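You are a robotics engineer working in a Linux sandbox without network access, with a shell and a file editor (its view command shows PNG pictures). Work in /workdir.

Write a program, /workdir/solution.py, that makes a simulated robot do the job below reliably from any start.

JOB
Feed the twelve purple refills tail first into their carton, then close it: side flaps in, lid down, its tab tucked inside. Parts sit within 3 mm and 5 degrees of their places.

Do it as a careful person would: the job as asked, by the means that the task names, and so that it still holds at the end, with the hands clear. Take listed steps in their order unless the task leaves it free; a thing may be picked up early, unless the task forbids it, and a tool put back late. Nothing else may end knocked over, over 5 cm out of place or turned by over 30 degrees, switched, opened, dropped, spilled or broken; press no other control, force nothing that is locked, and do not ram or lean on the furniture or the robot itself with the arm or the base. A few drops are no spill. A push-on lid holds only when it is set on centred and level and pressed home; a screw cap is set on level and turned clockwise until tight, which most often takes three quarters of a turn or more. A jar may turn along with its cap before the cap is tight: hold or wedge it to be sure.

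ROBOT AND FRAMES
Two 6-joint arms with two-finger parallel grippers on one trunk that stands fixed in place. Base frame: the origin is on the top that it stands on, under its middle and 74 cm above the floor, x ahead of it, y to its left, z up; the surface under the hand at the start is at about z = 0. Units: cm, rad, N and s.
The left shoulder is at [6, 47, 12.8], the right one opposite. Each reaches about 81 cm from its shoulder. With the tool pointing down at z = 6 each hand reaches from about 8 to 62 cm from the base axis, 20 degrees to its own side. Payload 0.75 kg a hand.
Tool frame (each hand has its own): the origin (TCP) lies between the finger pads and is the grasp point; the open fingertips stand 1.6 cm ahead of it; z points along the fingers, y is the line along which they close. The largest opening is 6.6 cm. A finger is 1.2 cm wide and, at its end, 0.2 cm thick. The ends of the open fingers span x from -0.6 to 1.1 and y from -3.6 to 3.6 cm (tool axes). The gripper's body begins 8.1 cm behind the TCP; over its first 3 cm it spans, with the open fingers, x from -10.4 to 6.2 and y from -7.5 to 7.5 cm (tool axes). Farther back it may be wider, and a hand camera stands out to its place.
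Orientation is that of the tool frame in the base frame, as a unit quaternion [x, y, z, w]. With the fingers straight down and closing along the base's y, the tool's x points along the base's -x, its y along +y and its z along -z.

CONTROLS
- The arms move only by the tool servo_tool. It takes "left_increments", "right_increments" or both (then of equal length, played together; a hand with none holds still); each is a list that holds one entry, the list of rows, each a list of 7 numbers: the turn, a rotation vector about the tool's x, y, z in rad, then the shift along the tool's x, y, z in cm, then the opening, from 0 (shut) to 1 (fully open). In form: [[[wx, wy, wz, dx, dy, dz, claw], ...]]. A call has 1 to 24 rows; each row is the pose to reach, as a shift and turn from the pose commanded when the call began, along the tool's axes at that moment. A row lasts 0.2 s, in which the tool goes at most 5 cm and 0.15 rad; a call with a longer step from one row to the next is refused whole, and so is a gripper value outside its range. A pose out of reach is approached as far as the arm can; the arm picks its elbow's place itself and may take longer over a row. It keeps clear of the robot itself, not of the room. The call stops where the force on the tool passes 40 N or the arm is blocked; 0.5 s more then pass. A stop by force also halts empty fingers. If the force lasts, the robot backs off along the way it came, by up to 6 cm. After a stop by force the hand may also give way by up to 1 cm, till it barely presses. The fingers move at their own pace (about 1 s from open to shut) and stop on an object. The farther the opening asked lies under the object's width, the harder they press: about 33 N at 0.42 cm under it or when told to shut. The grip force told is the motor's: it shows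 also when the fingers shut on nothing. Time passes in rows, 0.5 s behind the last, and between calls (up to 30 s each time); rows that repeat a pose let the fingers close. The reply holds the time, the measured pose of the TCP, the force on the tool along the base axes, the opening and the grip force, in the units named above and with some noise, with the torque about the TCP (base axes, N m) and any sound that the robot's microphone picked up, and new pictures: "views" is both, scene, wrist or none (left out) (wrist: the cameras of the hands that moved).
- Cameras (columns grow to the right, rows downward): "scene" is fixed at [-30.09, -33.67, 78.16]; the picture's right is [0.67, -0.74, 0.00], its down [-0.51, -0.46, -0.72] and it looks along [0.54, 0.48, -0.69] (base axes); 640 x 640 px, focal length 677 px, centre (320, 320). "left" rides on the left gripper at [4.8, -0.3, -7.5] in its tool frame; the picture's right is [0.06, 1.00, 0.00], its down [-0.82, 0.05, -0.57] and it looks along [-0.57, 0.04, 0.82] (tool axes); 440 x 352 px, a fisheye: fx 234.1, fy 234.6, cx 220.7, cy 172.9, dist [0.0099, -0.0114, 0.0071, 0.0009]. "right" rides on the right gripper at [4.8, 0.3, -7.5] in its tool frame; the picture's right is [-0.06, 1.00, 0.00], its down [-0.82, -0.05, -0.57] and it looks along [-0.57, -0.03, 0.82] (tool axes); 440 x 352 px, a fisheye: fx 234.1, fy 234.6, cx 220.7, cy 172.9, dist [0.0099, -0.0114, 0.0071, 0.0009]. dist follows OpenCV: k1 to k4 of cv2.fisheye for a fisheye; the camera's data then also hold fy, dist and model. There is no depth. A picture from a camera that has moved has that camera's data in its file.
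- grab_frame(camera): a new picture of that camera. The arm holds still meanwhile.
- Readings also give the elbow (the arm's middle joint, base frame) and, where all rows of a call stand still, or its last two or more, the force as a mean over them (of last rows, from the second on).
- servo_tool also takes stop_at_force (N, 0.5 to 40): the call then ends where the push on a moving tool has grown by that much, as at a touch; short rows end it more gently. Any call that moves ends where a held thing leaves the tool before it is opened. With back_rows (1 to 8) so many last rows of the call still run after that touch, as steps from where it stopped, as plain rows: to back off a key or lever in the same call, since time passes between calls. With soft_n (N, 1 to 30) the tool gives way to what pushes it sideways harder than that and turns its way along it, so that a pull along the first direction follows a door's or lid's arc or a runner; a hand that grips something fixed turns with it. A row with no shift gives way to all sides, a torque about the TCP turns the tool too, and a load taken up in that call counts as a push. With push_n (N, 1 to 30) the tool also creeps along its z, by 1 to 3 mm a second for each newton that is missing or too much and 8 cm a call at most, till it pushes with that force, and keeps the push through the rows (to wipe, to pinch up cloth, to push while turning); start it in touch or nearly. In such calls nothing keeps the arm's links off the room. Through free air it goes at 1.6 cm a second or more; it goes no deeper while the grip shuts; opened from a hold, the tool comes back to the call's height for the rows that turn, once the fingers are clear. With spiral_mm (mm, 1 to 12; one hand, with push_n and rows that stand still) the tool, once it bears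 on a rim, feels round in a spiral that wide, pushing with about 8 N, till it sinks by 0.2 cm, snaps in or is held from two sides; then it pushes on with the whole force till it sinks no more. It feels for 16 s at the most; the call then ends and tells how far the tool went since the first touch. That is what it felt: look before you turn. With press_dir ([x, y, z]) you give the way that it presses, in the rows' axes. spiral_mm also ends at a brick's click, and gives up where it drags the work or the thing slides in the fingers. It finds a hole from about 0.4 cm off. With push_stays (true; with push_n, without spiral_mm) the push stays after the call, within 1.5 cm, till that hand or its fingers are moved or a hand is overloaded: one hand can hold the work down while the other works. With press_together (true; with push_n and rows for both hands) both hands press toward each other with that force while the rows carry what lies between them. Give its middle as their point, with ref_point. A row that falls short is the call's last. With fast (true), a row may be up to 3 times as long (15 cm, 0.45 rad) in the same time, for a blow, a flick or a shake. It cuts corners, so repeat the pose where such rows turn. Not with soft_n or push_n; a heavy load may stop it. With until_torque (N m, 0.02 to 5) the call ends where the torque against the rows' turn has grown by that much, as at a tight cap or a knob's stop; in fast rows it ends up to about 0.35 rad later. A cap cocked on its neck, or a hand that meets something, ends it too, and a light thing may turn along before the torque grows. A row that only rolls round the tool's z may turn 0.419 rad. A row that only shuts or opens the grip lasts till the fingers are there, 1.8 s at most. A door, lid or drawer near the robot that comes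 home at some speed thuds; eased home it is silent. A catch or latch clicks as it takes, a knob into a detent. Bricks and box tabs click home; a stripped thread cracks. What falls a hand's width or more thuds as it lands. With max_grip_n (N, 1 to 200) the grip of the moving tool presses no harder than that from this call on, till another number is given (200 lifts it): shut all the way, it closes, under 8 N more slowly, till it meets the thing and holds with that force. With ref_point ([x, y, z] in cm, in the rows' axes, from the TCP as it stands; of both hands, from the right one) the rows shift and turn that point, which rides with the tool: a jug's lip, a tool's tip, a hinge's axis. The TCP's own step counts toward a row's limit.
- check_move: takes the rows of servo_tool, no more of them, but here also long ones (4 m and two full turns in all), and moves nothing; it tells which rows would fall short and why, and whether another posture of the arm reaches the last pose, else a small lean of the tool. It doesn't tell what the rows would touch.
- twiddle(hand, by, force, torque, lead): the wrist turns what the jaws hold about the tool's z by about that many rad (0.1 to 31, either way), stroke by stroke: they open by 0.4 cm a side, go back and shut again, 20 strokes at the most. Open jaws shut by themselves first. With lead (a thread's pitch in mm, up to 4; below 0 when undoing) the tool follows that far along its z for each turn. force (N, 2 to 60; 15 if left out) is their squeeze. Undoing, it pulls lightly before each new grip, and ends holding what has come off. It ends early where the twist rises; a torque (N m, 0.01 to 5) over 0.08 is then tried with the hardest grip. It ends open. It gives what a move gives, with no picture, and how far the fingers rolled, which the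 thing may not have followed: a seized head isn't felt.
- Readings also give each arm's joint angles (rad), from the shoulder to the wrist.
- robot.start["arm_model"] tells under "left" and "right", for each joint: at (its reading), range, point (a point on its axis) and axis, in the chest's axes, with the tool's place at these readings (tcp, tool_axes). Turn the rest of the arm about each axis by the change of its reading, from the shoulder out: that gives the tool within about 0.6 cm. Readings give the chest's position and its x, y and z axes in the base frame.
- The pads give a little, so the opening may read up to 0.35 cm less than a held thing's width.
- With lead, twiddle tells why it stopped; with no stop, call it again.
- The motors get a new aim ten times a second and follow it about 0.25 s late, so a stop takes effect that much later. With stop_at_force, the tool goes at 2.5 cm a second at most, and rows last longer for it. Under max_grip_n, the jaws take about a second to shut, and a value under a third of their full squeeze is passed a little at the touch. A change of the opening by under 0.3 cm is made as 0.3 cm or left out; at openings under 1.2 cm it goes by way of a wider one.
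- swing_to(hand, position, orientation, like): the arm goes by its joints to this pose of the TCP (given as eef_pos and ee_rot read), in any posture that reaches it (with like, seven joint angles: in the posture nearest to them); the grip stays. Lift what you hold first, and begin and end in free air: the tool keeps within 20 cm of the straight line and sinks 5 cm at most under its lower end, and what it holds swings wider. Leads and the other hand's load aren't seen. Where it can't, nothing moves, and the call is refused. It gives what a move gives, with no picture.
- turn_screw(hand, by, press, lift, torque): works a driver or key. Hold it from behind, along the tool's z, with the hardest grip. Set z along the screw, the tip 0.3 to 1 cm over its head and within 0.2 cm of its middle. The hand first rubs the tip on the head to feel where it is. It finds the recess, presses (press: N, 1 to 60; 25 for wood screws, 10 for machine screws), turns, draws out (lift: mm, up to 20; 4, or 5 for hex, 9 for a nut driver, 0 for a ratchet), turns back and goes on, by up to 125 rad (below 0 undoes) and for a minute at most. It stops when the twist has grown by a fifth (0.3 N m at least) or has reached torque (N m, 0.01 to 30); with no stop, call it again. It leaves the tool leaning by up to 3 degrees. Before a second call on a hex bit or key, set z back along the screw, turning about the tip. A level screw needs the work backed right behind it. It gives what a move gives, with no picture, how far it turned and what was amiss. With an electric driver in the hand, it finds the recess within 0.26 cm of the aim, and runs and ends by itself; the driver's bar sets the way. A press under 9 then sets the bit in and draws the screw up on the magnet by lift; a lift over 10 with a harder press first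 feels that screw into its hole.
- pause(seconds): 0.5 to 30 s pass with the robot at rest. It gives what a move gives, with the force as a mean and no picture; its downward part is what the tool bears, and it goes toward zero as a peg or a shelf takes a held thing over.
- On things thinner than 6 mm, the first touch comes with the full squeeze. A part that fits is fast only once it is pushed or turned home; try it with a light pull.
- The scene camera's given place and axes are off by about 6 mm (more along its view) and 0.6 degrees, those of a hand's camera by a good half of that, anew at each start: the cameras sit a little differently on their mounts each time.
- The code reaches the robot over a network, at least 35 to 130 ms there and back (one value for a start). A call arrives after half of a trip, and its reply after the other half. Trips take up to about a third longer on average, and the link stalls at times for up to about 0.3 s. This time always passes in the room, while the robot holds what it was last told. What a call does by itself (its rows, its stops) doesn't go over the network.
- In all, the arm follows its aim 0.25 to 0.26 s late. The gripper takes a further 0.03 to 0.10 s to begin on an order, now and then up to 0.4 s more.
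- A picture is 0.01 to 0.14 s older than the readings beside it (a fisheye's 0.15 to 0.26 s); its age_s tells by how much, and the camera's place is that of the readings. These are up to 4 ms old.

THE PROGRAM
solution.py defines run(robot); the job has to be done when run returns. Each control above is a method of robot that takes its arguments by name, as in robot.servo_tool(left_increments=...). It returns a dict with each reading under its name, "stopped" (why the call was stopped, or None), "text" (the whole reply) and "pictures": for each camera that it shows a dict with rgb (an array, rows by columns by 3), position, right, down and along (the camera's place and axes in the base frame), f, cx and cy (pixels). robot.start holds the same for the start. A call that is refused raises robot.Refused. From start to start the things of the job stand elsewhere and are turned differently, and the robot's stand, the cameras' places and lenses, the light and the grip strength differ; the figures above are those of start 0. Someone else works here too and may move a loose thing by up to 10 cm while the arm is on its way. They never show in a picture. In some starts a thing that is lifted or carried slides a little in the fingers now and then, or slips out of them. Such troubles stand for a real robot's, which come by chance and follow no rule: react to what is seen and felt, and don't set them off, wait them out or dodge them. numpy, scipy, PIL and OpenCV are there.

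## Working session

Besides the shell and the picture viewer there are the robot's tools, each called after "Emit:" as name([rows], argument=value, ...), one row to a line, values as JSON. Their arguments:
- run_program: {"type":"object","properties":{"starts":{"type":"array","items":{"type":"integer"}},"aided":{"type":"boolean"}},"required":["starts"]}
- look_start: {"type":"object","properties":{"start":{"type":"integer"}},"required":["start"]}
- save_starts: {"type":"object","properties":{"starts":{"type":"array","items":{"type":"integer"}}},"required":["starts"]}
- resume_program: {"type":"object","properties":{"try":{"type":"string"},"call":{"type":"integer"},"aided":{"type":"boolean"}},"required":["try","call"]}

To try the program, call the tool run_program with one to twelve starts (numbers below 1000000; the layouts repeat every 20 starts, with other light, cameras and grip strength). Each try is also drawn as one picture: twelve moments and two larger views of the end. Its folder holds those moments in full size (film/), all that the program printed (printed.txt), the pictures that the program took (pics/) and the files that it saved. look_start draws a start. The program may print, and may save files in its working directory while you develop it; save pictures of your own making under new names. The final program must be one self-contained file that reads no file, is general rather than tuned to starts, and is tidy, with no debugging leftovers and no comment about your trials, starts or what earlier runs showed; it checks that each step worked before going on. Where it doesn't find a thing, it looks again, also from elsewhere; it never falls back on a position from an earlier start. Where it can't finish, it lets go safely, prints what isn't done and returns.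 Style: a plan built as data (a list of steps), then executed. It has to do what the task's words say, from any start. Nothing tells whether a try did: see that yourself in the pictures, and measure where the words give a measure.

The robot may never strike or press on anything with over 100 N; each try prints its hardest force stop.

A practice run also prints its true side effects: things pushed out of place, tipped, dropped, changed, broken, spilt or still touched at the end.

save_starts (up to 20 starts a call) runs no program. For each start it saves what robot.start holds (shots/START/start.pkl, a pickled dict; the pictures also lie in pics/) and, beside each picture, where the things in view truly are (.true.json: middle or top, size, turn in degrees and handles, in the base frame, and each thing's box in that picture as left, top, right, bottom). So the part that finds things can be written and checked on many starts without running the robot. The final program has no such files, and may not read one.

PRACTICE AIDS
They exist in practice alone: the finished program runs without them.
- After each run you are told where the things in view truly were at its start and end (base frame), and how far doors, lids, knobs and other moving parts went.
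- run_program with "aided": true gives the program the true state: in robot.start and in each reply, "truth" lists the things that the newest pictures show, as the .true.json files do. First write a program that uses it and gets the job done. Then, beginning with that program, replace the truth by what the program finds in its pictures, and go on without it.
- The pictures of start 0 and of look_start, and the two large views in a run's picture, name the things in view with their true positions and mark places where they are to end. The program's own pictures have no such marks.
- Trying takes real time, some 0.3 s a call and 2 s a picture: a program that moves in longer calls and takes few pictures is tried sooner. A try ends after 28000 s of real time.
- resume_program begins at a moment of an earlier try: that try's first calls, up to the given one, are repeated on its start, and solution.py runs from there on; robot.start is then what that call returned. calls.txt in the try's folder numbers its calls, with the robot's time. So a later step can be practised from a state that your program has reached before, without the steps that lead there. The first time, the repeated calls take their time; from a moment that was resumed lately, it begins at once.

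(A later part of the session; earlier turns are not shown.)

View /workdir/v.png

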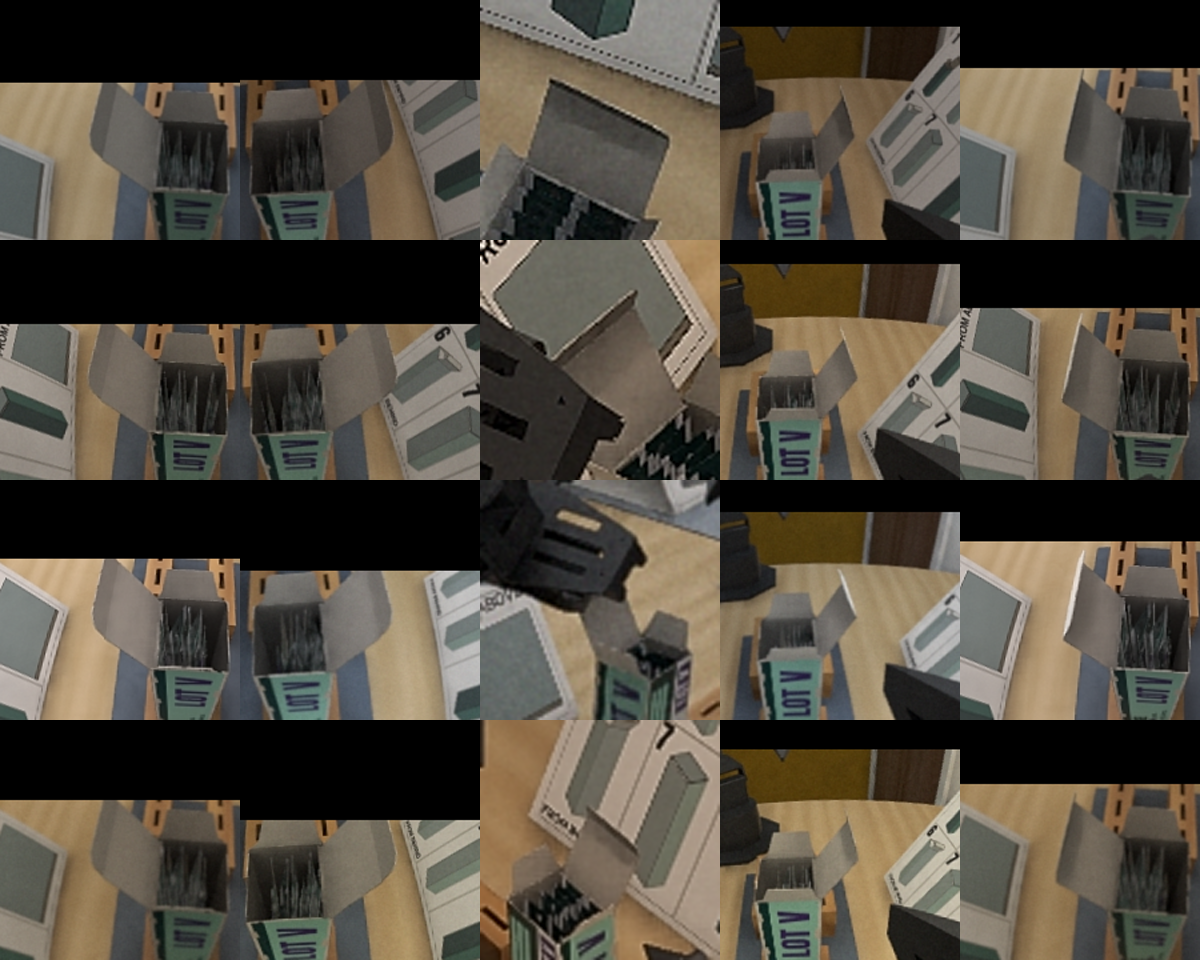

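```bash
cd /workdir; cat mg.sh; wc -l src/*.py; cat src/a_geo.py src/b_board.py
```

```text
#!/bin/sh
cd /workdir; ./mk.sh a_geo.py b_board.py c3_arm.py f1_ready.py g2_fill.py g4_close.py g5_plan.py "$@"; python3 -m pyflakes solution.py 2>/dev/null; python3 -c "import solution"
   126 src/a_geo.py
   193 src/b_board.py
   324 src/c2_arm.py
   324 src/c3_arm.py
   318 src/c_arm.py
   426 src/d_job.py
    54 src/e10.py
    17 src/e11.py
    42 src/e12.py
    19 src/e13.py
    58 src/e14.py
    59 src/e15.py
     9 src/e16.py
    17 src/e17.py
    18 src/e18.py
    12 src/e19.py
    16 src/e20.py
    15 src/e21.py
    19 src/e22.py
    58 src/e23.py
    85 src/e24.py
    23 src/e25.py
    22 src/e26.py
    13 src/e27.py
    79 src/e28.py
    10 src/e29.py
     1 src/e30.py
     9 src/e31.py
     1 src/e32.py
    16 src/e33.py
    16 src/e34.py
    45 src/e35.py
    56 src/e36.py
    34 src/e37.py
    17 src/e38.py
    14 src/e39.py
    56 src/e40.py
    66 src/e41.py
    22 src/e42.py
    21 src/e43.py
    23 src/e44.py
    10 src/e45.py
    28 src/e46.py
    56 src/e47.py
    22 src/e48.py
    23 src/e49.py
    45 src/e5.py
    55 src/e50.py
    14 src/e51.py
    46 src/e52.py
    32 src/e53.py
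    12 src/e54.py
    21 src/e55.py
    67 src/e56.py
     7 src/e57.py
    85 src/e58.py
    15 src/e59.py
    19 src/e60.py
   127 src/e61.py
    25 src/e62.py
     1 src/e62a.py
    21 src/e63.py
    70 src/e64.py
    77 src/e65.py
    86 src/e66.py
    95 src/e67.py
    94 src/e68.py
    15 src/e69.py
    29 src/e7.py
    88 src/e70.py
   108 src/e71.py
   108 src/e72.py
    29 src/e73.py
     7 src/e74.py
    18 src/e75.py
    99 src/e76.py
    19 src/e77.py
   136 src/e78.py
    27 src/e79.py
    34 src/e8.py
   112 src/e80.py
    99 src/e81.py
    99 src/e82.py
   107 src/e83.py
    16 src/e84.py
    15 src/e85.py
    21 src/e86.py
    25 src/e87.py
    26 src/e88.py
    27 src/e89.py
    19 src/e9.py
     2 src/e90.py
    37 src/e91.py
    29 src/e92.py
    78 src/e93.py
    74 src/e94.py
    49 src/f1_ready.py
   159 src/f2_fill.py
   110 src/f3_comb.py
   193 src/f4_close.py
    82 src/f5_plan.py
   131 src/g2_fill.py
   198 src/g4_close.py
    79 src/g5_plan.py
     1 src/s_state.py
    34 src/y_close.py
    20 src/y_fill.py
    26 src/y_fine.py
    11 src/y_lean.py
    29 src/y_ob.py
    20 src/y_up.py
    21 src/y_watch.py
   145 src/z2.py
   107 src/z3.py
   114 src/z_dbg.py
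  6938 total
"""Feeds twelve refills into their carton and closes it.

All poses are given in the frame of the work board: its origin is on the table under the carton,
x points to the lid's hinge, y along the racks, z up. Lengths are in cm.
"""
import copy
from collections import namedtuple
from contextlib import suppress

import cv2
import numpy as np
from scipy.linalg import block_diag
from scipy.ndimage import map_coordinates
from scipy.spatial.distance import cdist
from scipy.spatial.transform import Rotation

# ---------------------------------------------------------------- geometry


def unit(v):
    return np.asarray(v, float) / np.linalg.norm(v)


def turn(rotvec):
    return cv2.Rodrigues(np.asarray(rotvec, float))[0]


def turn_of(R):
    return Rotation.from_matrix(R).as_rotvec()


def axes(z, x):
    z = unit(z)
    x = unit(np.asarray(x, float) - z * np.dot(x, z))
    return np.stack([x, np.cross(z, x), z], 1)


class Camera:
    """A pinhole or fisheye camera at position p with axes R (right, down, along)."""

    def __init__(self, picture):
        self.rgb = picture["rgb"]
        self.p = np.array(picture["position"], float)
        self.R = axes(picture["along"], picture["right"])
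        self.f = np.array([picture["f"], picture.get("fy", picture["f"])], float)
        self.c = np.array([picture["cx"], picture["cy"]], float)
        self.k = np.array(picture["dist"], float) if picture.get("model") == "fisheye" else None

    def at(self, p, R):
        other = copy.copy(self)
        other.p, other.R = p, R
        return other

    def nudged(self, step):
        return self.at(self.p + step[:3], turn(step[3:]) @ self.R)

    def _bulge(self, angle):
        return np.polyval([*self.k[::-1], 1], angle * angle)

    def project(self, points):
        q = (np.asarray(points, float) - self.p) @ self.R
        if self.k is None:
            return q[..., :2] / q[..., 2:] * self.f + self.c
        r = np.linalg.norm(q[..., :2], axis=-1, keepdims=True) + 1e-12
        angle = np.arctan2(r, q[..., 2:])
        return q[..., :2] / r * angle * self._bulge(angle) * self.f + self.c

    def rays(self, pixels):
        m = (np.asarray(pixels, float) - self.c) / self.f
        if self.k is None:
            d = np.concatenate([m, np.ones_like(m[..., :1])], -1)
        else:
            r = np.linalg.norm(m, axis=-1, keepdims=True) + 1e-12
            angle = r
            for _ in range(5):
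                angle = r / self._bulge(angle)
            d = np.concatenate([m / r * np.sin(angle), np.cos(angle)], -1)
        return d @ self.R.T / np.linalg.norm(d, axis=-1, keepdims=True)

    def normals(self, points, tangents):
        """Pixels of points on edges, the edges' normals there, and their pixels per cm."""
        uv = self.project(points)
        t = (self.project(points + 0.02 * tangents) - uv) / 0.02
        scale = np.linalg.norm(t, axis=1) + 1e-9
        return uv, np.stack([-t[:, 1], t[:, 0]], 1) / scale[:, None], scale

    def slopes(self, points, normals):
        """How far points move along their normals in the picture as the camera is nudged."""
        uv = self.project(points)
        return np.stack([((self.nudged(e * 1e-4).project(points) - uv) * normals).sum(1) / 1e-4
                         for e in np.eye(6)], 1)


def sample(image, uv):
    return map_coordinates(image, [uv[..., 1], uv[..., 0]], order=1, mode="nearest")


def blurred(image, sigma=0.7):
    return cv2.GaussianBlur(image.astype(np.float32), (0, 0), sigma)


def warmth(rgb):
    """Red less blue: high on wood, low on the mat."""
    image = blurred(rgb)
    return image[..., 0] - image[..., 2]


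def steepest_rise(image, uv, normals, reach):
    """Offset along each normal of the steepest rise of the image, and its height."""
    s = np.arange(-reach - 1, reach + 1.01, 0.5)
    profile = sample(image, uv[:, None] + s[None, :, None] * normals[:, None])
    rise, s = profile[:, 4:] - profile[:, :-4], s[2:-2]
    j = np.clip((rise * (1 - 0.3 * (s / reach) ** 2)).argmax(1), 1, len(s) - 2)
    a, b, c = (rise[np.arange(len(j)), j + i] for i in (-1, 0, 1))
    return s[j] + 0.5 * np.clip(0.5 * (a - c) / np.minimum(a - 2 * b + c, -1e-6), -1, 1), b


def robust_step(slopes, offsets, scale, stiffness, strain):
    """The step that explains the offsets, outliers aside, against a prior already off by strain."""
    step = np.zeros(slopes.shape[1])
    for _ in range(8):
        w = 1 / (1 + ((offsets - slopes @ step) / scale) ** 2)
        step = np.linalg.solve(slopes.T @ (slopes * w[:, None]) + stiffness,
                               slopes.T @ (w * offsets) - stiffness @ strain)
    return step, offsets - slopes @ step


# ---------------------------------------------------------------- the work board

RIM, HALF_X = 20.1, 2.27                   # the carton's mouth
LID, TAB = 4.1, 1.3                        # lengths from the creases
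LENGTH = 18.0                              # of a refill
RACK, SLOT_FOOT = 6.02, 1.3                # a rack's top, and the floor of its slots
SLOTS = [(x, side * y) for y in (22.5, 18.0, 13.5) for x in (-4.0, 4.0) for side in (1, -1)]

# The mat, the carton's holder and the four racks, as pairs of opposite corners.
BLOCKS = np.array([((-8.37, -26.86, 0.829), (8.37, 26.86, 0.83)),
                   ((-3.83, -4.22, 0.83), (3.83, 4.22, 6.97))]
                  + [((x - 1.62, y - 7.21, 0.83), (x + 1.62, y + 7.21, RACK))
                     for x in (-4, 4) for y in (-18, 18)])
CARTON = [((-2.5, -2.85, 6), (2.5, 2.85, 20.2)), ((-2.1, -3.7, 20), (2.3, 3.7, 22)),
          ((2, -2.8, 20), (3.4, 2.8, 22.5)), ((3, -2.8, 21.5), (5.3, 2.8, 25))]
EDGE_NOISE = 1.5                           # px, allowing for errors that neighbours share
EDGE_BIAS = 0.48                           # px by which wood bleeds into the mat


def block_edges(step):
    """Points along all edges of the blocks, their directions and their blocks' numbers."""
    rows = []
    for i, (low, high) in enumerate(BLOCKS):
        for a in range(3):
            u, v = (a + 1) % 3, (a + 2) % 3
            n = max(1, int((high[a] - low[a]) / step))
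            for pu in (low[u], high[u]):
                for pv in (low[v], high[v]):
                    part = np.zeros((n, 7))
                    part[:, a] = low[a] + (high[a] - low[a]) * (np.arange(n) + 0.5) / n
                    part[:, u], part[:, v], part[:, 3 + a], part[:, 6] = pu, pv, 1, i
                    rows.append(part)
    rows = np.concatenate(rows)
    return rows[:, :3], rows[:, 3:6], rows[:, 6].astype(int)


EDGES = block_edges(0.6)


def first_hit(origin, rays, boxes):
    """The number of the box that each ray meets first (-1: none), and the distance."""
    d = np.where(abs(rays) < 1e-9, 1e-9, rays)[:, None, :]
    a, b = (boxes[None, :, 0] - origin) / d, (boxes[None, :, 1] - origin) / d
    near, far = np.minimum(a, b).max(-1), np.maximum(a, b).min(-1)
    t = np.where((near < far) & (near > 0), near, 1e3)
    return np.where(t.min(1) < 1e3, t.argmin(1), -1), t.min(1)


def solids(slots):
    """The blocks and all that stands on them and may hide them."""
    refills = [((x - 0.3, y - 1.45, 6), (x + 0.3, y + 1.45, 19.4)) for x, y in slots]
    return np.concatenate([BLOCKS, np.array(CARTON + refills, float)])


def outline(camera, slots, free):
    """Edge points at which wood borders on the mat in this view, with normals toward the wood."""
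    points, tangents, block = EDGES
    low, high = BLOCKS[block, 0], BLOCKS[block, 1]
    facing = ((points <= low + 1e-6) & (camera.p < low)) | ((points >= high - 1e-6) & (camera.p > high))
    uv, n, scale = camera.normals(points, tangents)
    keep = np.where(block == 0, points[:, 2] >= high[:, 2] - 1e-6, facing.sum(1) == 1)
    keep &= ((points - camera.p) @ camera.R[:, 2] > 1) & (scale > 0.6)
    keep &= ((uv > 4) & (uv < np.array(free.shape[::-1]) - 5)).all(1) & (sample(free, uv) > 0.5)
    points, uv, n, block, facing = points[keep], uv[keep], n[keep], block[keep], facing[keep]
    ahead, behind = (first_hit(camera.p, camera.rays(uv + s * n), solids(slots))[0] for s in (2.5, -2.5))
    keep = (ahead == 0) != (behind == 0)
    keep &= np.where(ahead == 0, behind, ahead) == np.where(block == 0, -1, block)
    n = n * np.where(ahead == 0, -1, 1)[:, None]
    inward = camera.rays(uv + 2 * n)
    beside = camera.p + inward * first_hit(camera.p, inward, BLOCKS)[1][:, None]
    keep &= (block == 0) | ((abs(beside - points) * facing).sum(1) < 0.01)
    return points[keep], uv[keep], n[keep]


def contrast(image, free, uv, normals, gap):
    """Mean rise of the image across many candidate outlines at once."""
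    def pick(source, q):
        return source[np.clip(q[..., 1] + 0.5, 0, source.shape[0] - 1).astype(int),
                      np.clip(q[..., 0] + 0.5, 0, source.shape[1] - 1).astype(int)]
    rise = pick(image, uv + gap * normals) - pick(image, uv - gap * normals)
    limit = 0.5 * np.ptp(np.percentile(image, [10, 90]))
    return (np.clip(rise, -limit, limit) * pick(free, uv)).mean(-1)


def aim(camera, slots, free, span):
    """Turns the camera, by up to span degrees about each axis, onto the board's outline."""
    points, uv, n = (a[::2] for a in outline(camera, slots, np.ones_like(free)))
    if len(points) < 20:
        return camera
    steps = np.radians(np.arange(-span, span + 0.01, 1.0))
    grid = np.array([(a, b, c) for a in steps for b in steps for c in steps[::2]])
    flow = np.stack([(camera.nudged(np.r_[0, 0, 0, camera.R @ e * 0.02]).project(points) - uv) / 0.02
                     for e in np.eye(3)], -1)
    score = contrast(blurred(warmth(camera.rgb), 1.5), free, uv + np.einsum("nij,gj->gni", flow, grid), n, 3)
    return camera.nudged(np.r_[0, 0, 0, camera.R @ grid[score.argmax()]])


def fit_board(camera, slots, free, prior, stiffness):
    """The camera laid onto the outline, the share of it that matches, and how firmly it holds."""
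    image = warmth(camera.rgb)
    for reach in (8, 5, 3, 2, 2, 2):
        points, uv, n = outline(camera, slots, free)
        if len(points) < 40:
            return camera, 0.0, None
        offset, rise = steepest_rise(image, uv, n, reach)
        good = rise > max(2.0, 0.25 * np.percentile(rise, 75))
        strain = np.r_[camera.p - prior.p, turn_of(camera.R @ prior.R.T)]
        slopes = camera.slopes(points[good], n[good])
        step, rest = robust_step(slopes, offset[good] - EDGE_BIAS, max(0.5, reach / 4), stiffness, strain)
        camera = camera.nudged(step)
    slopes = slopes[abs(rest) < 0.7]
    return camera, len(slopes) / len(points), slopes.T @ slopes


def find_board(camera, slots, known=None):
    """The scene camera placed in the board's frame, or None. Known is where it was placed last."""
    free = np.ones(camera.rgb.shape[:2], np.float32)
    image = blurred(warmth(camera.rgb), 2.5)
    middle = np.array([24.0, 0, 0])
    shifts = np.array([(x, y, 0) for x in np.arange(-16, 16.1) for y in np.arange(-20, 20.1)])
    guesses = []
    for yaw in np.radians(np.arange(-30, 31, 3)):
        R = turn([0, 0, yaw])
        view = camera.at(R.T @ (camera.p - middle), R.T @ camera.R)
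        points, _, n = (a[::2] for a in outline(view, slots, free))
        if len(points) > 20:
            score = contrast(image, free, view.project(points + (shifts @ R)[:, None]), n, 4)
            guesses.append((score.max(), view.at(view.p - shifts[score.argmax()] @ R, view.R)))
    views = [view for _, view in sorted(guesses, key=lambda guess: -guess[0])[:3]]
    if known is not None:
        views.append(camera.at(known.p, known.R))
    fits = [fit_board(view, slots, free, view, np.diag([0.1] * 3 + [30.0] * 3)) for view in views]
    view, match, _ = max(fits, key=lambda fit: fit[1], default=(None, 0, None))
    return view if match > 0.45 else None


def board_frame(camera, view):
    """The board's origin and axes in the base frame, from one camera placed in both frames."""
    R = camera.R @ view.R.T
    origin = camera.p - R @ view.p
    ray = unit(origin - camera.p)
    return origin - ray * origin[2] / ray[2], turn([0, 0, turn_of(R)[2]])


def colours(camera, points):
    """The picture's colours at a grid of points."""
    uv = camera.project(points).astype(np.float32)
    return cv2.remap(blurred(camera.rgb, 0.6), uv[..., 0], uv[..., 1], cv2.INTER_LINEAR)


def swing_of(view, head, up):
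    """The turn about x by which a refill hangs out of line, from its stripes; None where none shows."""
    angles = np.radians(np.arange(-15, 15.01, 0.25))
    down, across = np.meshgrid(np.arange(5, 17, 0.15), np.arange(-2.2, 2.21, 0.1), indexing="ij")
    stripes = []
    for angle in angles:
        u = turn([angle, 0, 0]) @ up
        face = np.log(colours(view, head - down[..., None] * u + across[..., None] * np.cross(u, [1, 0, 0])) + 8)
        stripes.append(abs(np.median(np.diff(face, axis=1), axis=0)).sum() / 3)
    return angles[np.argmax(stripes)] if max(stripes) > 1.4 else None


def at_rim(x, y):
    return np.stack(np.broadcast_arrays(x, y, RIM), -1)


def patch(camera, xs, ys):
    """The colour of a rectangle at the height of the rim, relative to that of the mat."""
    here, mat = (np.median(colours(camera, at_rim(np.linspace(*x, 8)[:, None], np.linspace(*y, 8))), axis=(0, 1))
                 for x, y in ((xs, ys), ((-0.5, 0.5), (4.8, 5.5))))
    return (here + 1) / (mat + 1)


def lid_angle(camera):
    """How far the lid stands open, in degrees. Seen from above, a raised lid widens from its hinge."""
    if patch(camera, (-1, 1.5), (-2, 1)).mean() < 1.7:
        return 90.0
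    x = np.arange(-1.5, 2.1, 0.06)
    start, slope = (a.reshape(-1, 1) for a in np.meshgrid(np.arange(1.3, 3.2, 0.02), np.arange(-0.1, 0.6, 0.005)))
    y = start + slope * (HALF_X - x)
    width = widening = 0
    for side in (1, -1):
        inner, outer = (np.sqrt(colours(camera, at_rim(x, side * (y + gap)))) for gap in (-0.06, 0.06))
        best = np.linalg.norm((outer - inner).mean(1), axis=-1).argmax()
        width, widening = width + start[best, 0], widening + slope[best, 0]
    return np.degrees(np.arctan2(widening * (camera.p[2] - RIM), width + widening * (HALF_X - camera.p[0])))


def flap_shows(camera, side):
    """Whether, seen from above, plain card lies beside the mouth where the bluish mat should show."""
    red, _, blue = patch(camera, (0.6, 1.4), (3.25 * side, 3.5 * side))
    return red > 1.14 * blue
```

```bash
cd /workdir; cat src/c3_arm.py src/f1_ready.py
```

```text
# ---------------------------------------------------------------- the arms

OPENING = 6.6
# A finger's outline as its hand's camera sees it, wide open, in the tool frame.
FINGER = np.array([[1.852, 5.299, -3.171], [0.858, 3.332, 1.637], [-0.105, 3.286, 1.532], [-2.067, 3.772, -4.5]])
TIP = np.array([-0.1, 0, 1.55])            # the lowest corner of the shut fingers
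POSTURE = [0.8, -0.4, 0, 2.0, 0.5, 0.9, 2.3]
DEAD_BAND = np.array([4, 8, 5.5, 3.5, 3.5, 3.5]) * 1e-3   # rad that a joint trails its aim by friction
SAG = 1.0                  # by which a hand hangs under its aim


class Trouble(Exception):
    """A step could not be done."""


class Dropped(Trouble):
    """The refill has left the fingers."""


def fit_fingers(given, brightness):
    """A hand camera laid onto the outline of its open fingers, and the share of the worse one that matches."""
    points, tangents = [], []
    for side in (1, -1):
        corners = FINGER * [1, side, 1]
        for i, (first, last, count) in enumerate([(0.05, 0.92, 14), (0.25, 0.75, 5), (0.04, 0.95, 24)]):
            edge = corners[i + 1] - corners[i]
            points += [corners[i] + t * edge for t in np.linspace(first, last, count)]
            tangents += [side * unit(edge)] * count
    points, tangents = np.array(points), np.array(tangents)
    stiffness = np.diag(1 / np.array([0.9, 0.9, 1.2, 0.0105, 0.0105, 0.0105]) ** 2)
    strain = np.zeros(6)
    for reach in (20, 12, 6, 3, 2):
        camera = given.nudged(strain)
        uv, n, _ = camera.normals(points, tangents)
        offset, rise = steepest_rise(np.sqrt(brightness), uv, n, reach)
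        good = rise > 0.3 * np.median(rise)
        step, rest = robust_step(camera.slopes(points[good], n[good]), offset[good],
                                 max(0.5, reach / 5), stiffness, strain)
        strain = strain + step
    good[good] = abs(rest) < 0.7
    return given.nudged(strain), good.reshape(2, -1).mean(1).min()


def past_fingers(mount, width):
    """1 where a hand's camera sees past its own fingers, else 0."""
    height, breadth = mount.rgb.shape[:2]
    free = np.ones((height, breadth), np.uint8)
    for side, far in ((1, breadth + 50), (-1, -50)):
        a, b, c, d = (FINGER - [0, (OPENING - width) / 2, 0]) * [1, side, 1]
        uv = mount.project([a, (a + b) / 2, b, c, d, d + 0.45 * (d - c)])
        corners = np.vstack([[far, uv[0, 1] - 12], uv[0] - [0, 10], uv[1:],
                             [uv[-1, 0], height + 50], [far, height + 50]])
        cv2.fillPoly(free, [np.round(corners).astype(np.int32)], 0)
    return cv2.erode(free, np.ones((9, 9), np.uint8)).astype(np.float32)


class Offsets:
    """How far a hand truly is from its readings (a shift and a turn, base frame).

    This is a smooth function of the hand's pose, learnt from all its pictures as a Gaussian
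    process. The board may drift meanwhile; its age counts how far it may have done so.
    """

    SPREAD = np.diag(np.array([1.2, 1.2, 1.2, 0.05, 0.05, 0.05]) ** 2)
    DRIFT = np.diag(np.array([0.01, 0.01, 0, 0, 0, 0.0002]) ** 2)

    def __init__(self):
        self.seen, self.firmness, self.pull = np.zeros((0, 13)), [], []
        self.weights, self.gain = np.zeros(0), np.zeros((0, 0))

    @staticmethod
    def key(p, R, age):
        return np.r_[p / 40, R.ravel() / 1.8, age][None]

    def kernel(self, a, b):
        d = cdist(a[:, :12], b[:, :12])
        smooth = 1 + np.exp(-d * d / 2) + 0.003 * np.exp(-3 * d)
        return np.kron(smooth, self.SPREAD) + np.kron(np.minimum.outer(a[:, 12], b[:, 12]), self.DRIFT)

    def mean(self, key):
        return self.kernel(key, self.seen) @ self.weights

    def doubt(self, key):
        k = self.kernel(key, self.seen)
        return self.kernel(key, key) - k @ self.gain @ k.T

    def learn(self, key, offset, firmness):
        """Takes in the offset that a picture gave when weighed against what was known."""
        self.pull.append(firmness @ offset + np.linalg.solve(self.doubt(key), offset - self.mean(key)))
        self.firmness.append(firmness)
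        self.seen = np.vstack([self.seen, key])
        firm = block_diag(*self.firmness)
        inverse = np.linalg.inv(np.eye(len(firm)) + firm @ self.kernel(self.seen, self.seen))
        self.weights, self.gain = inverse @ np.concatenate(self.pull), inverse @ firm


class Arm:
    """One arm, steered in the board's frame. Its camera tells how far the readings are off."""

    def __init__(self, cell, name):
        self.cell, self.name = cell, name
        self.side = 1 if name == "left" else -1
        start = cell.robot.start
        self.model = {key: np.array(value) for key, value in start["arm_model"][name].items()}
        camera, (p, R) = Camera(start["pictures"][name]), self.reading()
        self.given = self.mount = camera.at(R.T @ (camera.p - p), R.T @ camera.R)
        self.brightest = blurred(camera.rgb).mean(2)
        self.offsets = Offsets()
        self.aim, self.slack, self.opening = self.reading(), np.zeros(6), OPENING
        self.meant = None          # where the last move led, had nothing held the tool back
        self.load = None

    def reading(self):
        state = self.cell.state
        return (np.array(state[self.name + "_eef_pos"], float),
                Rotation.from_quat(state[self.name + "_ee_rot"]).as_matrix())

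    def width(self):
        return self.cell.state[self.name + "_grip_width"]

    def joints(self):
        return np.array(self.cell.state[self.name + "_joint angles"], float)

    def pose(self):
        """Where the tool truly is on the board."""
        p, R = self.reading()
        offset = self.offsets.mean(Offsets.key(p, R, self.cell.age))
        return self.cell.axes.T @ (p + offset[:3] - self.cell.origin), self.cell.axes.T @ turn(offset[3:]) @ R

    def as_read(self, p, R):
        """What the readings are where the tool truly is at this pose on the board."""
        true = read = self.cell.origin + self.cell.axes @ p, self.cell.axes @ R
        for _ in range(3):
            offset = self.offsets.mean(Offsets.key(*read, self.cell.age))
            read = true[0] - offset[:3], turn(-offset[3:]) @ true[1]
        return read

    def tilted(self, tilt, roll=0.0):
        """Fingers closing along x, leaning by tilt toward this arm, their ends swung to +x by roll."""
        s, c = np.sin(np.radians(tilt)), np.cos(np.radians(tilt))
        return turn([0, -np.radians(roll), 0]) @ axes([0, -self.side * s, -c], [0, -self.side * c, s])

    def jacobian(self, joints):
        model, R, t, lines = self.model, np.eye(3), np.zeros(3), []
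        for axis, point, angle in zip(model["axis"], model["point"], joints - model["at"]):
            lines.append((R @ axis, R @ point + t))
            step = turn(axis * angle)
            t, R = t + R @ (point - step @ point), R @ step
        tcp = R @ model["tcp"] + t
        return np.array([np.r_[np.cross(a, tcp - o), a] for a, o in lines if a.any()]).T

    def aims(self, start, way, speed, least=1):
        """Aims that lead the tool from start (as read) along the way, each joint's friction allowed for."""
        joints = self.joints()
        driven = self.model["axis"].any(1)
        p, R = start
        lead, lead_turn, slack = self.aim[0] - p, self.aim[1] @ R.T, self.slack
        for goal, goal_R in (self.as_read(*pose) for pose in way):
            step = np.r_[goal - p, turn_of(goal_R @ R.T)]
            count = max(least, int(max(np.linalg.norm(step[:3]) / speed, np.linalg.norm(step[3:]) / 0.1)) + 1)
            for _ in range(count):
                p, R = p + step[:3] / count, turn(step[3:] / count) @ R
                J = self.jacobian(joints)
                change = np.linalg.lstsq(J, step / count, rcond=1e-4)[0]
                joints[driven] += change
                slack = np.where(abs(change) * count > 0.001, DEAD_BAND * np.sign(change), slack)
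                extra = J @ (slack - self.slack)
                yield p + lead + extra[:3], turn(extra[3:]) @ lead_turn @ R, slack

    def play(self, aims, openings=None, **options):
        """Sends the aims, with an opening in cm for each; False where card sliding off a finger cut that short."""
        steps = list(zip(aims, openings or [self.opening] * len(aims)))
        for i in range(0, len(steps), 24):
            p0, R0 = self.aim
            part = steps[i:i + 24]
            rows = [np.r_[turn_of(R0.T @ R), R0.T @ (p - p0), opening / OPENING].tolist() for (p, R, _), opening in part]
            stopped = self.cell.call("servo_tool", **{self.name + "_increments": [rows]}, **options)["stopped"]
            (p, R, self.slack), self.opening = part[-1]
            self.aim = self.reading() if stopped else (p, R)
            if stopped:
                self.meant = self.pose()
                if "held thing" not in stopped:
                    raise Trouble(stopped)
                if self.load is not None:
                    raise Dropped("the refill has slipped out")
                arm = self.cell.arms["left" if "left hand" in stopped else "right"]
                arm.aim = p, R = arm.reading()
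                arm.play([(p + [0, 0, SAG], R, arm.slack)] * 2)
                return False
        return True

    def move(self, *way, speed=2.5, opening=None, **options):
        """Goes through the poses (position, axes) at speed cm a row."""
        if opening is not None:
            self.opening = opening
        aims = list(self.aims(self.reading(), way, speed))
        self.meant = way[-1]
        if not self.play(aims + aims[-1:], **options):
            self.move(way[-1], speed=speed)

    def glide(self, pose, opening=0.0, pressing=False, **options):
        """Goes slowly to the pose, the opening in step. A pressing tool does not make up for its lag."""
        aims = list(self.aims(self.as_read(*self.meant) if pressing else self.reading(), [pose], 1.0, 14))
        openings = np.linspace(self.opening, opening, len(aims) + 1)[1:].tolist()
        self.meant = pose
        if not self.play(aims + aims[-1:], openings + [opening], **options):
            self.move(pose, speed=0.5)

    def miss(self, pose):
        """How far the tool is from the pose, in cm, a turn counted at 15 cm from it."""
        p, R = self.pose()
        return max(np.linalg.norm(p - pose[0]), 15 * np.linalg.norm(turn_of(pose[1] @ R.T)))

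    def settle(self, pose, within=0.12, tries=3):
        for _ in range(tries):
            if self.miss(pose) < within:
                break
            self.move(pose, speed=1.5)
        self.meant = pose

    def relax(self):
        """Takes the strain off the joints, so that the tool stays put."""
        slack = np.clip(self.slack, -0.2 * DEAD_BAND, 0.2 * DEAD_BAND)
        step = self.jacobian(self.joints()) @ (slack - self.slack)
        self.play([(self.aim[0] + step[:3], turn(step[3:]) @ self.aim[1], slack)])

    def creep(self, point, goal):
        """Edges a point of the tool frame to an x and y by shoulder and elbow, which slip least."""
        for _ in range(16):
            p, R = self.pose()
            gap = goal - (p + R @ point)[:2]
            if abs(gap).max() < 0.07:
                break
            J = self.jacobian(self.joints())[:, [0, 2]]
            motion = self.cell.axes.T @ (J[:3] + np.cross(J[3:].T, self.reading()[1] @ point).T)
            change = np.linalg.solve(motion[:2], gap)
            change = np.where(abs(change) > 0.001, np.clip(change, -0.003, 0.003), 0)
            slack = self.slack.copy()
            slack[[0, 2]] = np.where(change, DEAD_BAND[[0, 2]] * np.sign(change), slack[[0, 2]])
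            step = J @ (change + 0.3 * (slack - self.slack)[[0, 2]])
            self.play([(self.aim[0] + step[:3], turn(step[3:]) @ self.aim[1], slack)] * 2)

    def grip(self, opening, rows=4, **options):
        self.opening = opening
        self.play([(*self.aim, self.slack)] * rows, **options)

    def swing(self, pose):
        p, R = self.as_read(*pose)
        self.cell.call("swing_to", hand=self.name, position=p.tolist(), like=POSTURE,
                       orientation=Rotation.from_matrix(R).as_quat().tolist())
        self.cell.call("pause", seconds=1)
        self.aim, self.slack = (p, R), np.zeros(6)

    def calibrate(self):
        """Finds how the camera sits on the hand. Only the fingers stay dark in all pictures."""
        self.brightest = np.maximum(self.brightest, blurred(self.camera().rgb).mean(2))
        self.mount, match = fit_fingers(self.given, self.brightest)
        if match < 0.7:
            raise Trouble(f"the {self.name} hand's camera does not make out its fingers")

    def camera(self):
        """A new picture, placed on the board by the readings."""
        p, R = self.pose()
        return Camera(self.cell.picture(self.name)).at(p + R @ self.mount.p, R @ self.mount.R)

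    def locate(self, noise=EDGE_NOISE):
        """Corrects the readings by a picture of the board; returns the camera, or None."""
        cell, guess = self.cell, self.camera()
        p, R = self.reading()
        key, free = Offsets.key(p, R, cell.age), past_fingers(self.mount, self.width())
        to_nudge = np.kron(np.eye(2), cell.axes.T)
        to_nudge[:3, 3:] = cell.axes.T @ np.cross(np.eye(3), R @ self.mount.p).T
        doubt = to_nudge @ self.offsets.doubt(key) @ to_nudge.T
        span = min(9, int(np.degrees(3 * np.sqrt(doubt.diagonal()[3:].max()))))
        start = aim(guess, cell.slots, free, span) if span > 1 else guess
        camera, match, firmness = fit_board(start, cell.slots, free, guess, noise ** 2 * np.linalg.inv(doubt))
        if match < 0.6:
            return None
        true_R = cell.axes @ camera.R @ self.mount.R.T
        offset = np.r_[cell.origin + cell.axes @ camera.p - true_R @ self.mount.p - p, turn_of(true_R @ R.T)]
        self.offsets.learn(key, offset, to_nudge.T @ firmness @ to_nudge / noise ** 2)
        cell.age += 1
        return camera

    def look(self):
        """Like locate, for places where the hand must not go on unless it has seen the board."""
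        camera = self.locate() or self.locate()
        if camera is None:
            raise Trouble(f"the {self.name} hand's camera does not find the board")
        return camera


class Cell:
    """The robot, its newest readings and what is known of the board."""

    def __init__(self, robot):
        self.robot, self.state = robot, dict(robot.start)
        self.origin, self.axes, self.view = np.zeros(3), np.eye(3), None
        self.slots, self.age = list(SLOTS), 0
        self.arms = {name: Arm(self, name) for name in ("left", "right")}

    def call(self, control, **arguments):
        reply = getattr(self.robot, control)(**arguments)
        self.state.update(reply)
        return reply

    def picture(self, camera):
        return self.call("grab_frame", camera=camera)["pictures"][camera]

    def survey(self):
        """A new scene picture placed in the board's frame, which follows the board where that has moved."""
        camera, known = Camera(self.picture("scene")), self.view
        view = find_board(camera, self.slots, known)
        if view is None:
            return known and camera.at(known.p, known.R)
        ends = np.array([[0, 22, 6], [0, -22, 6]])
        moved = known is not None and abs(view.project(ends) - known.project(ends)).max() > 2.5
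        if known is None or moved:
            self.view, (self.origin, self.axes) = view, board_frame(camera, view)
        if moved:
            self.age += 2500
            raise Trouble("the board has moved")
        return view


# ---------------------------------------------------------------- getting ready

STEEP, FLAT = 40, 68       # degrees by which the fingers lean from straight down


def steep(arm, x, y, z):
    """A pose with y counted toward the arm's own side."""
    return np.array([x, y * arm.side, z], float), arm.tilted(STEEP)


def park(arm):
    arm.move(steep(arm, 0, 25, 29), opening=OPENING)


def find_work(cell, attempt):
    if cell.survey() is None:
        for arm in cell.arms.values():
            arm.move((np.array([30 - 6 * attempt, arm.side * (26 + 6 * attempt), 36]), arm.pose()[1]))
        raise Trouble("the board is not in view")


def take_posture(cell, attempt):
    """Brings each hand over its own racks, in the posture in which it works."""
    for arm in cell.arms.values():
        p, R = arm.pose()
        arm.move((np.array([8, arm.side * max(22, abs(p[1])), 33]), R))
    for arm in cell.arms.values():
        view = steep(arm, 0, 20 - 3 * attempt, 30 + attempt)
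        arm.swing(view)
        arm.calibrate()
        arm.locate()
        arm.settle(view, 0.3)
        arm.look()
    for arm in cell.arms.values():
        park(arm)


def learn_offsets(cell, attempt, hand):
    """Looks at the board from where the hand will let a refill go, and from where it will hold one up."""
    arm = cell.arms[hand]
    arm.move(steep(arm, 0, 10, 29), steep(arm, -1, -1, 27))
    arm.look()
    arm.move(steep(arm, -1, -1, 38.5))
    arm.look()
    park(arm)
```

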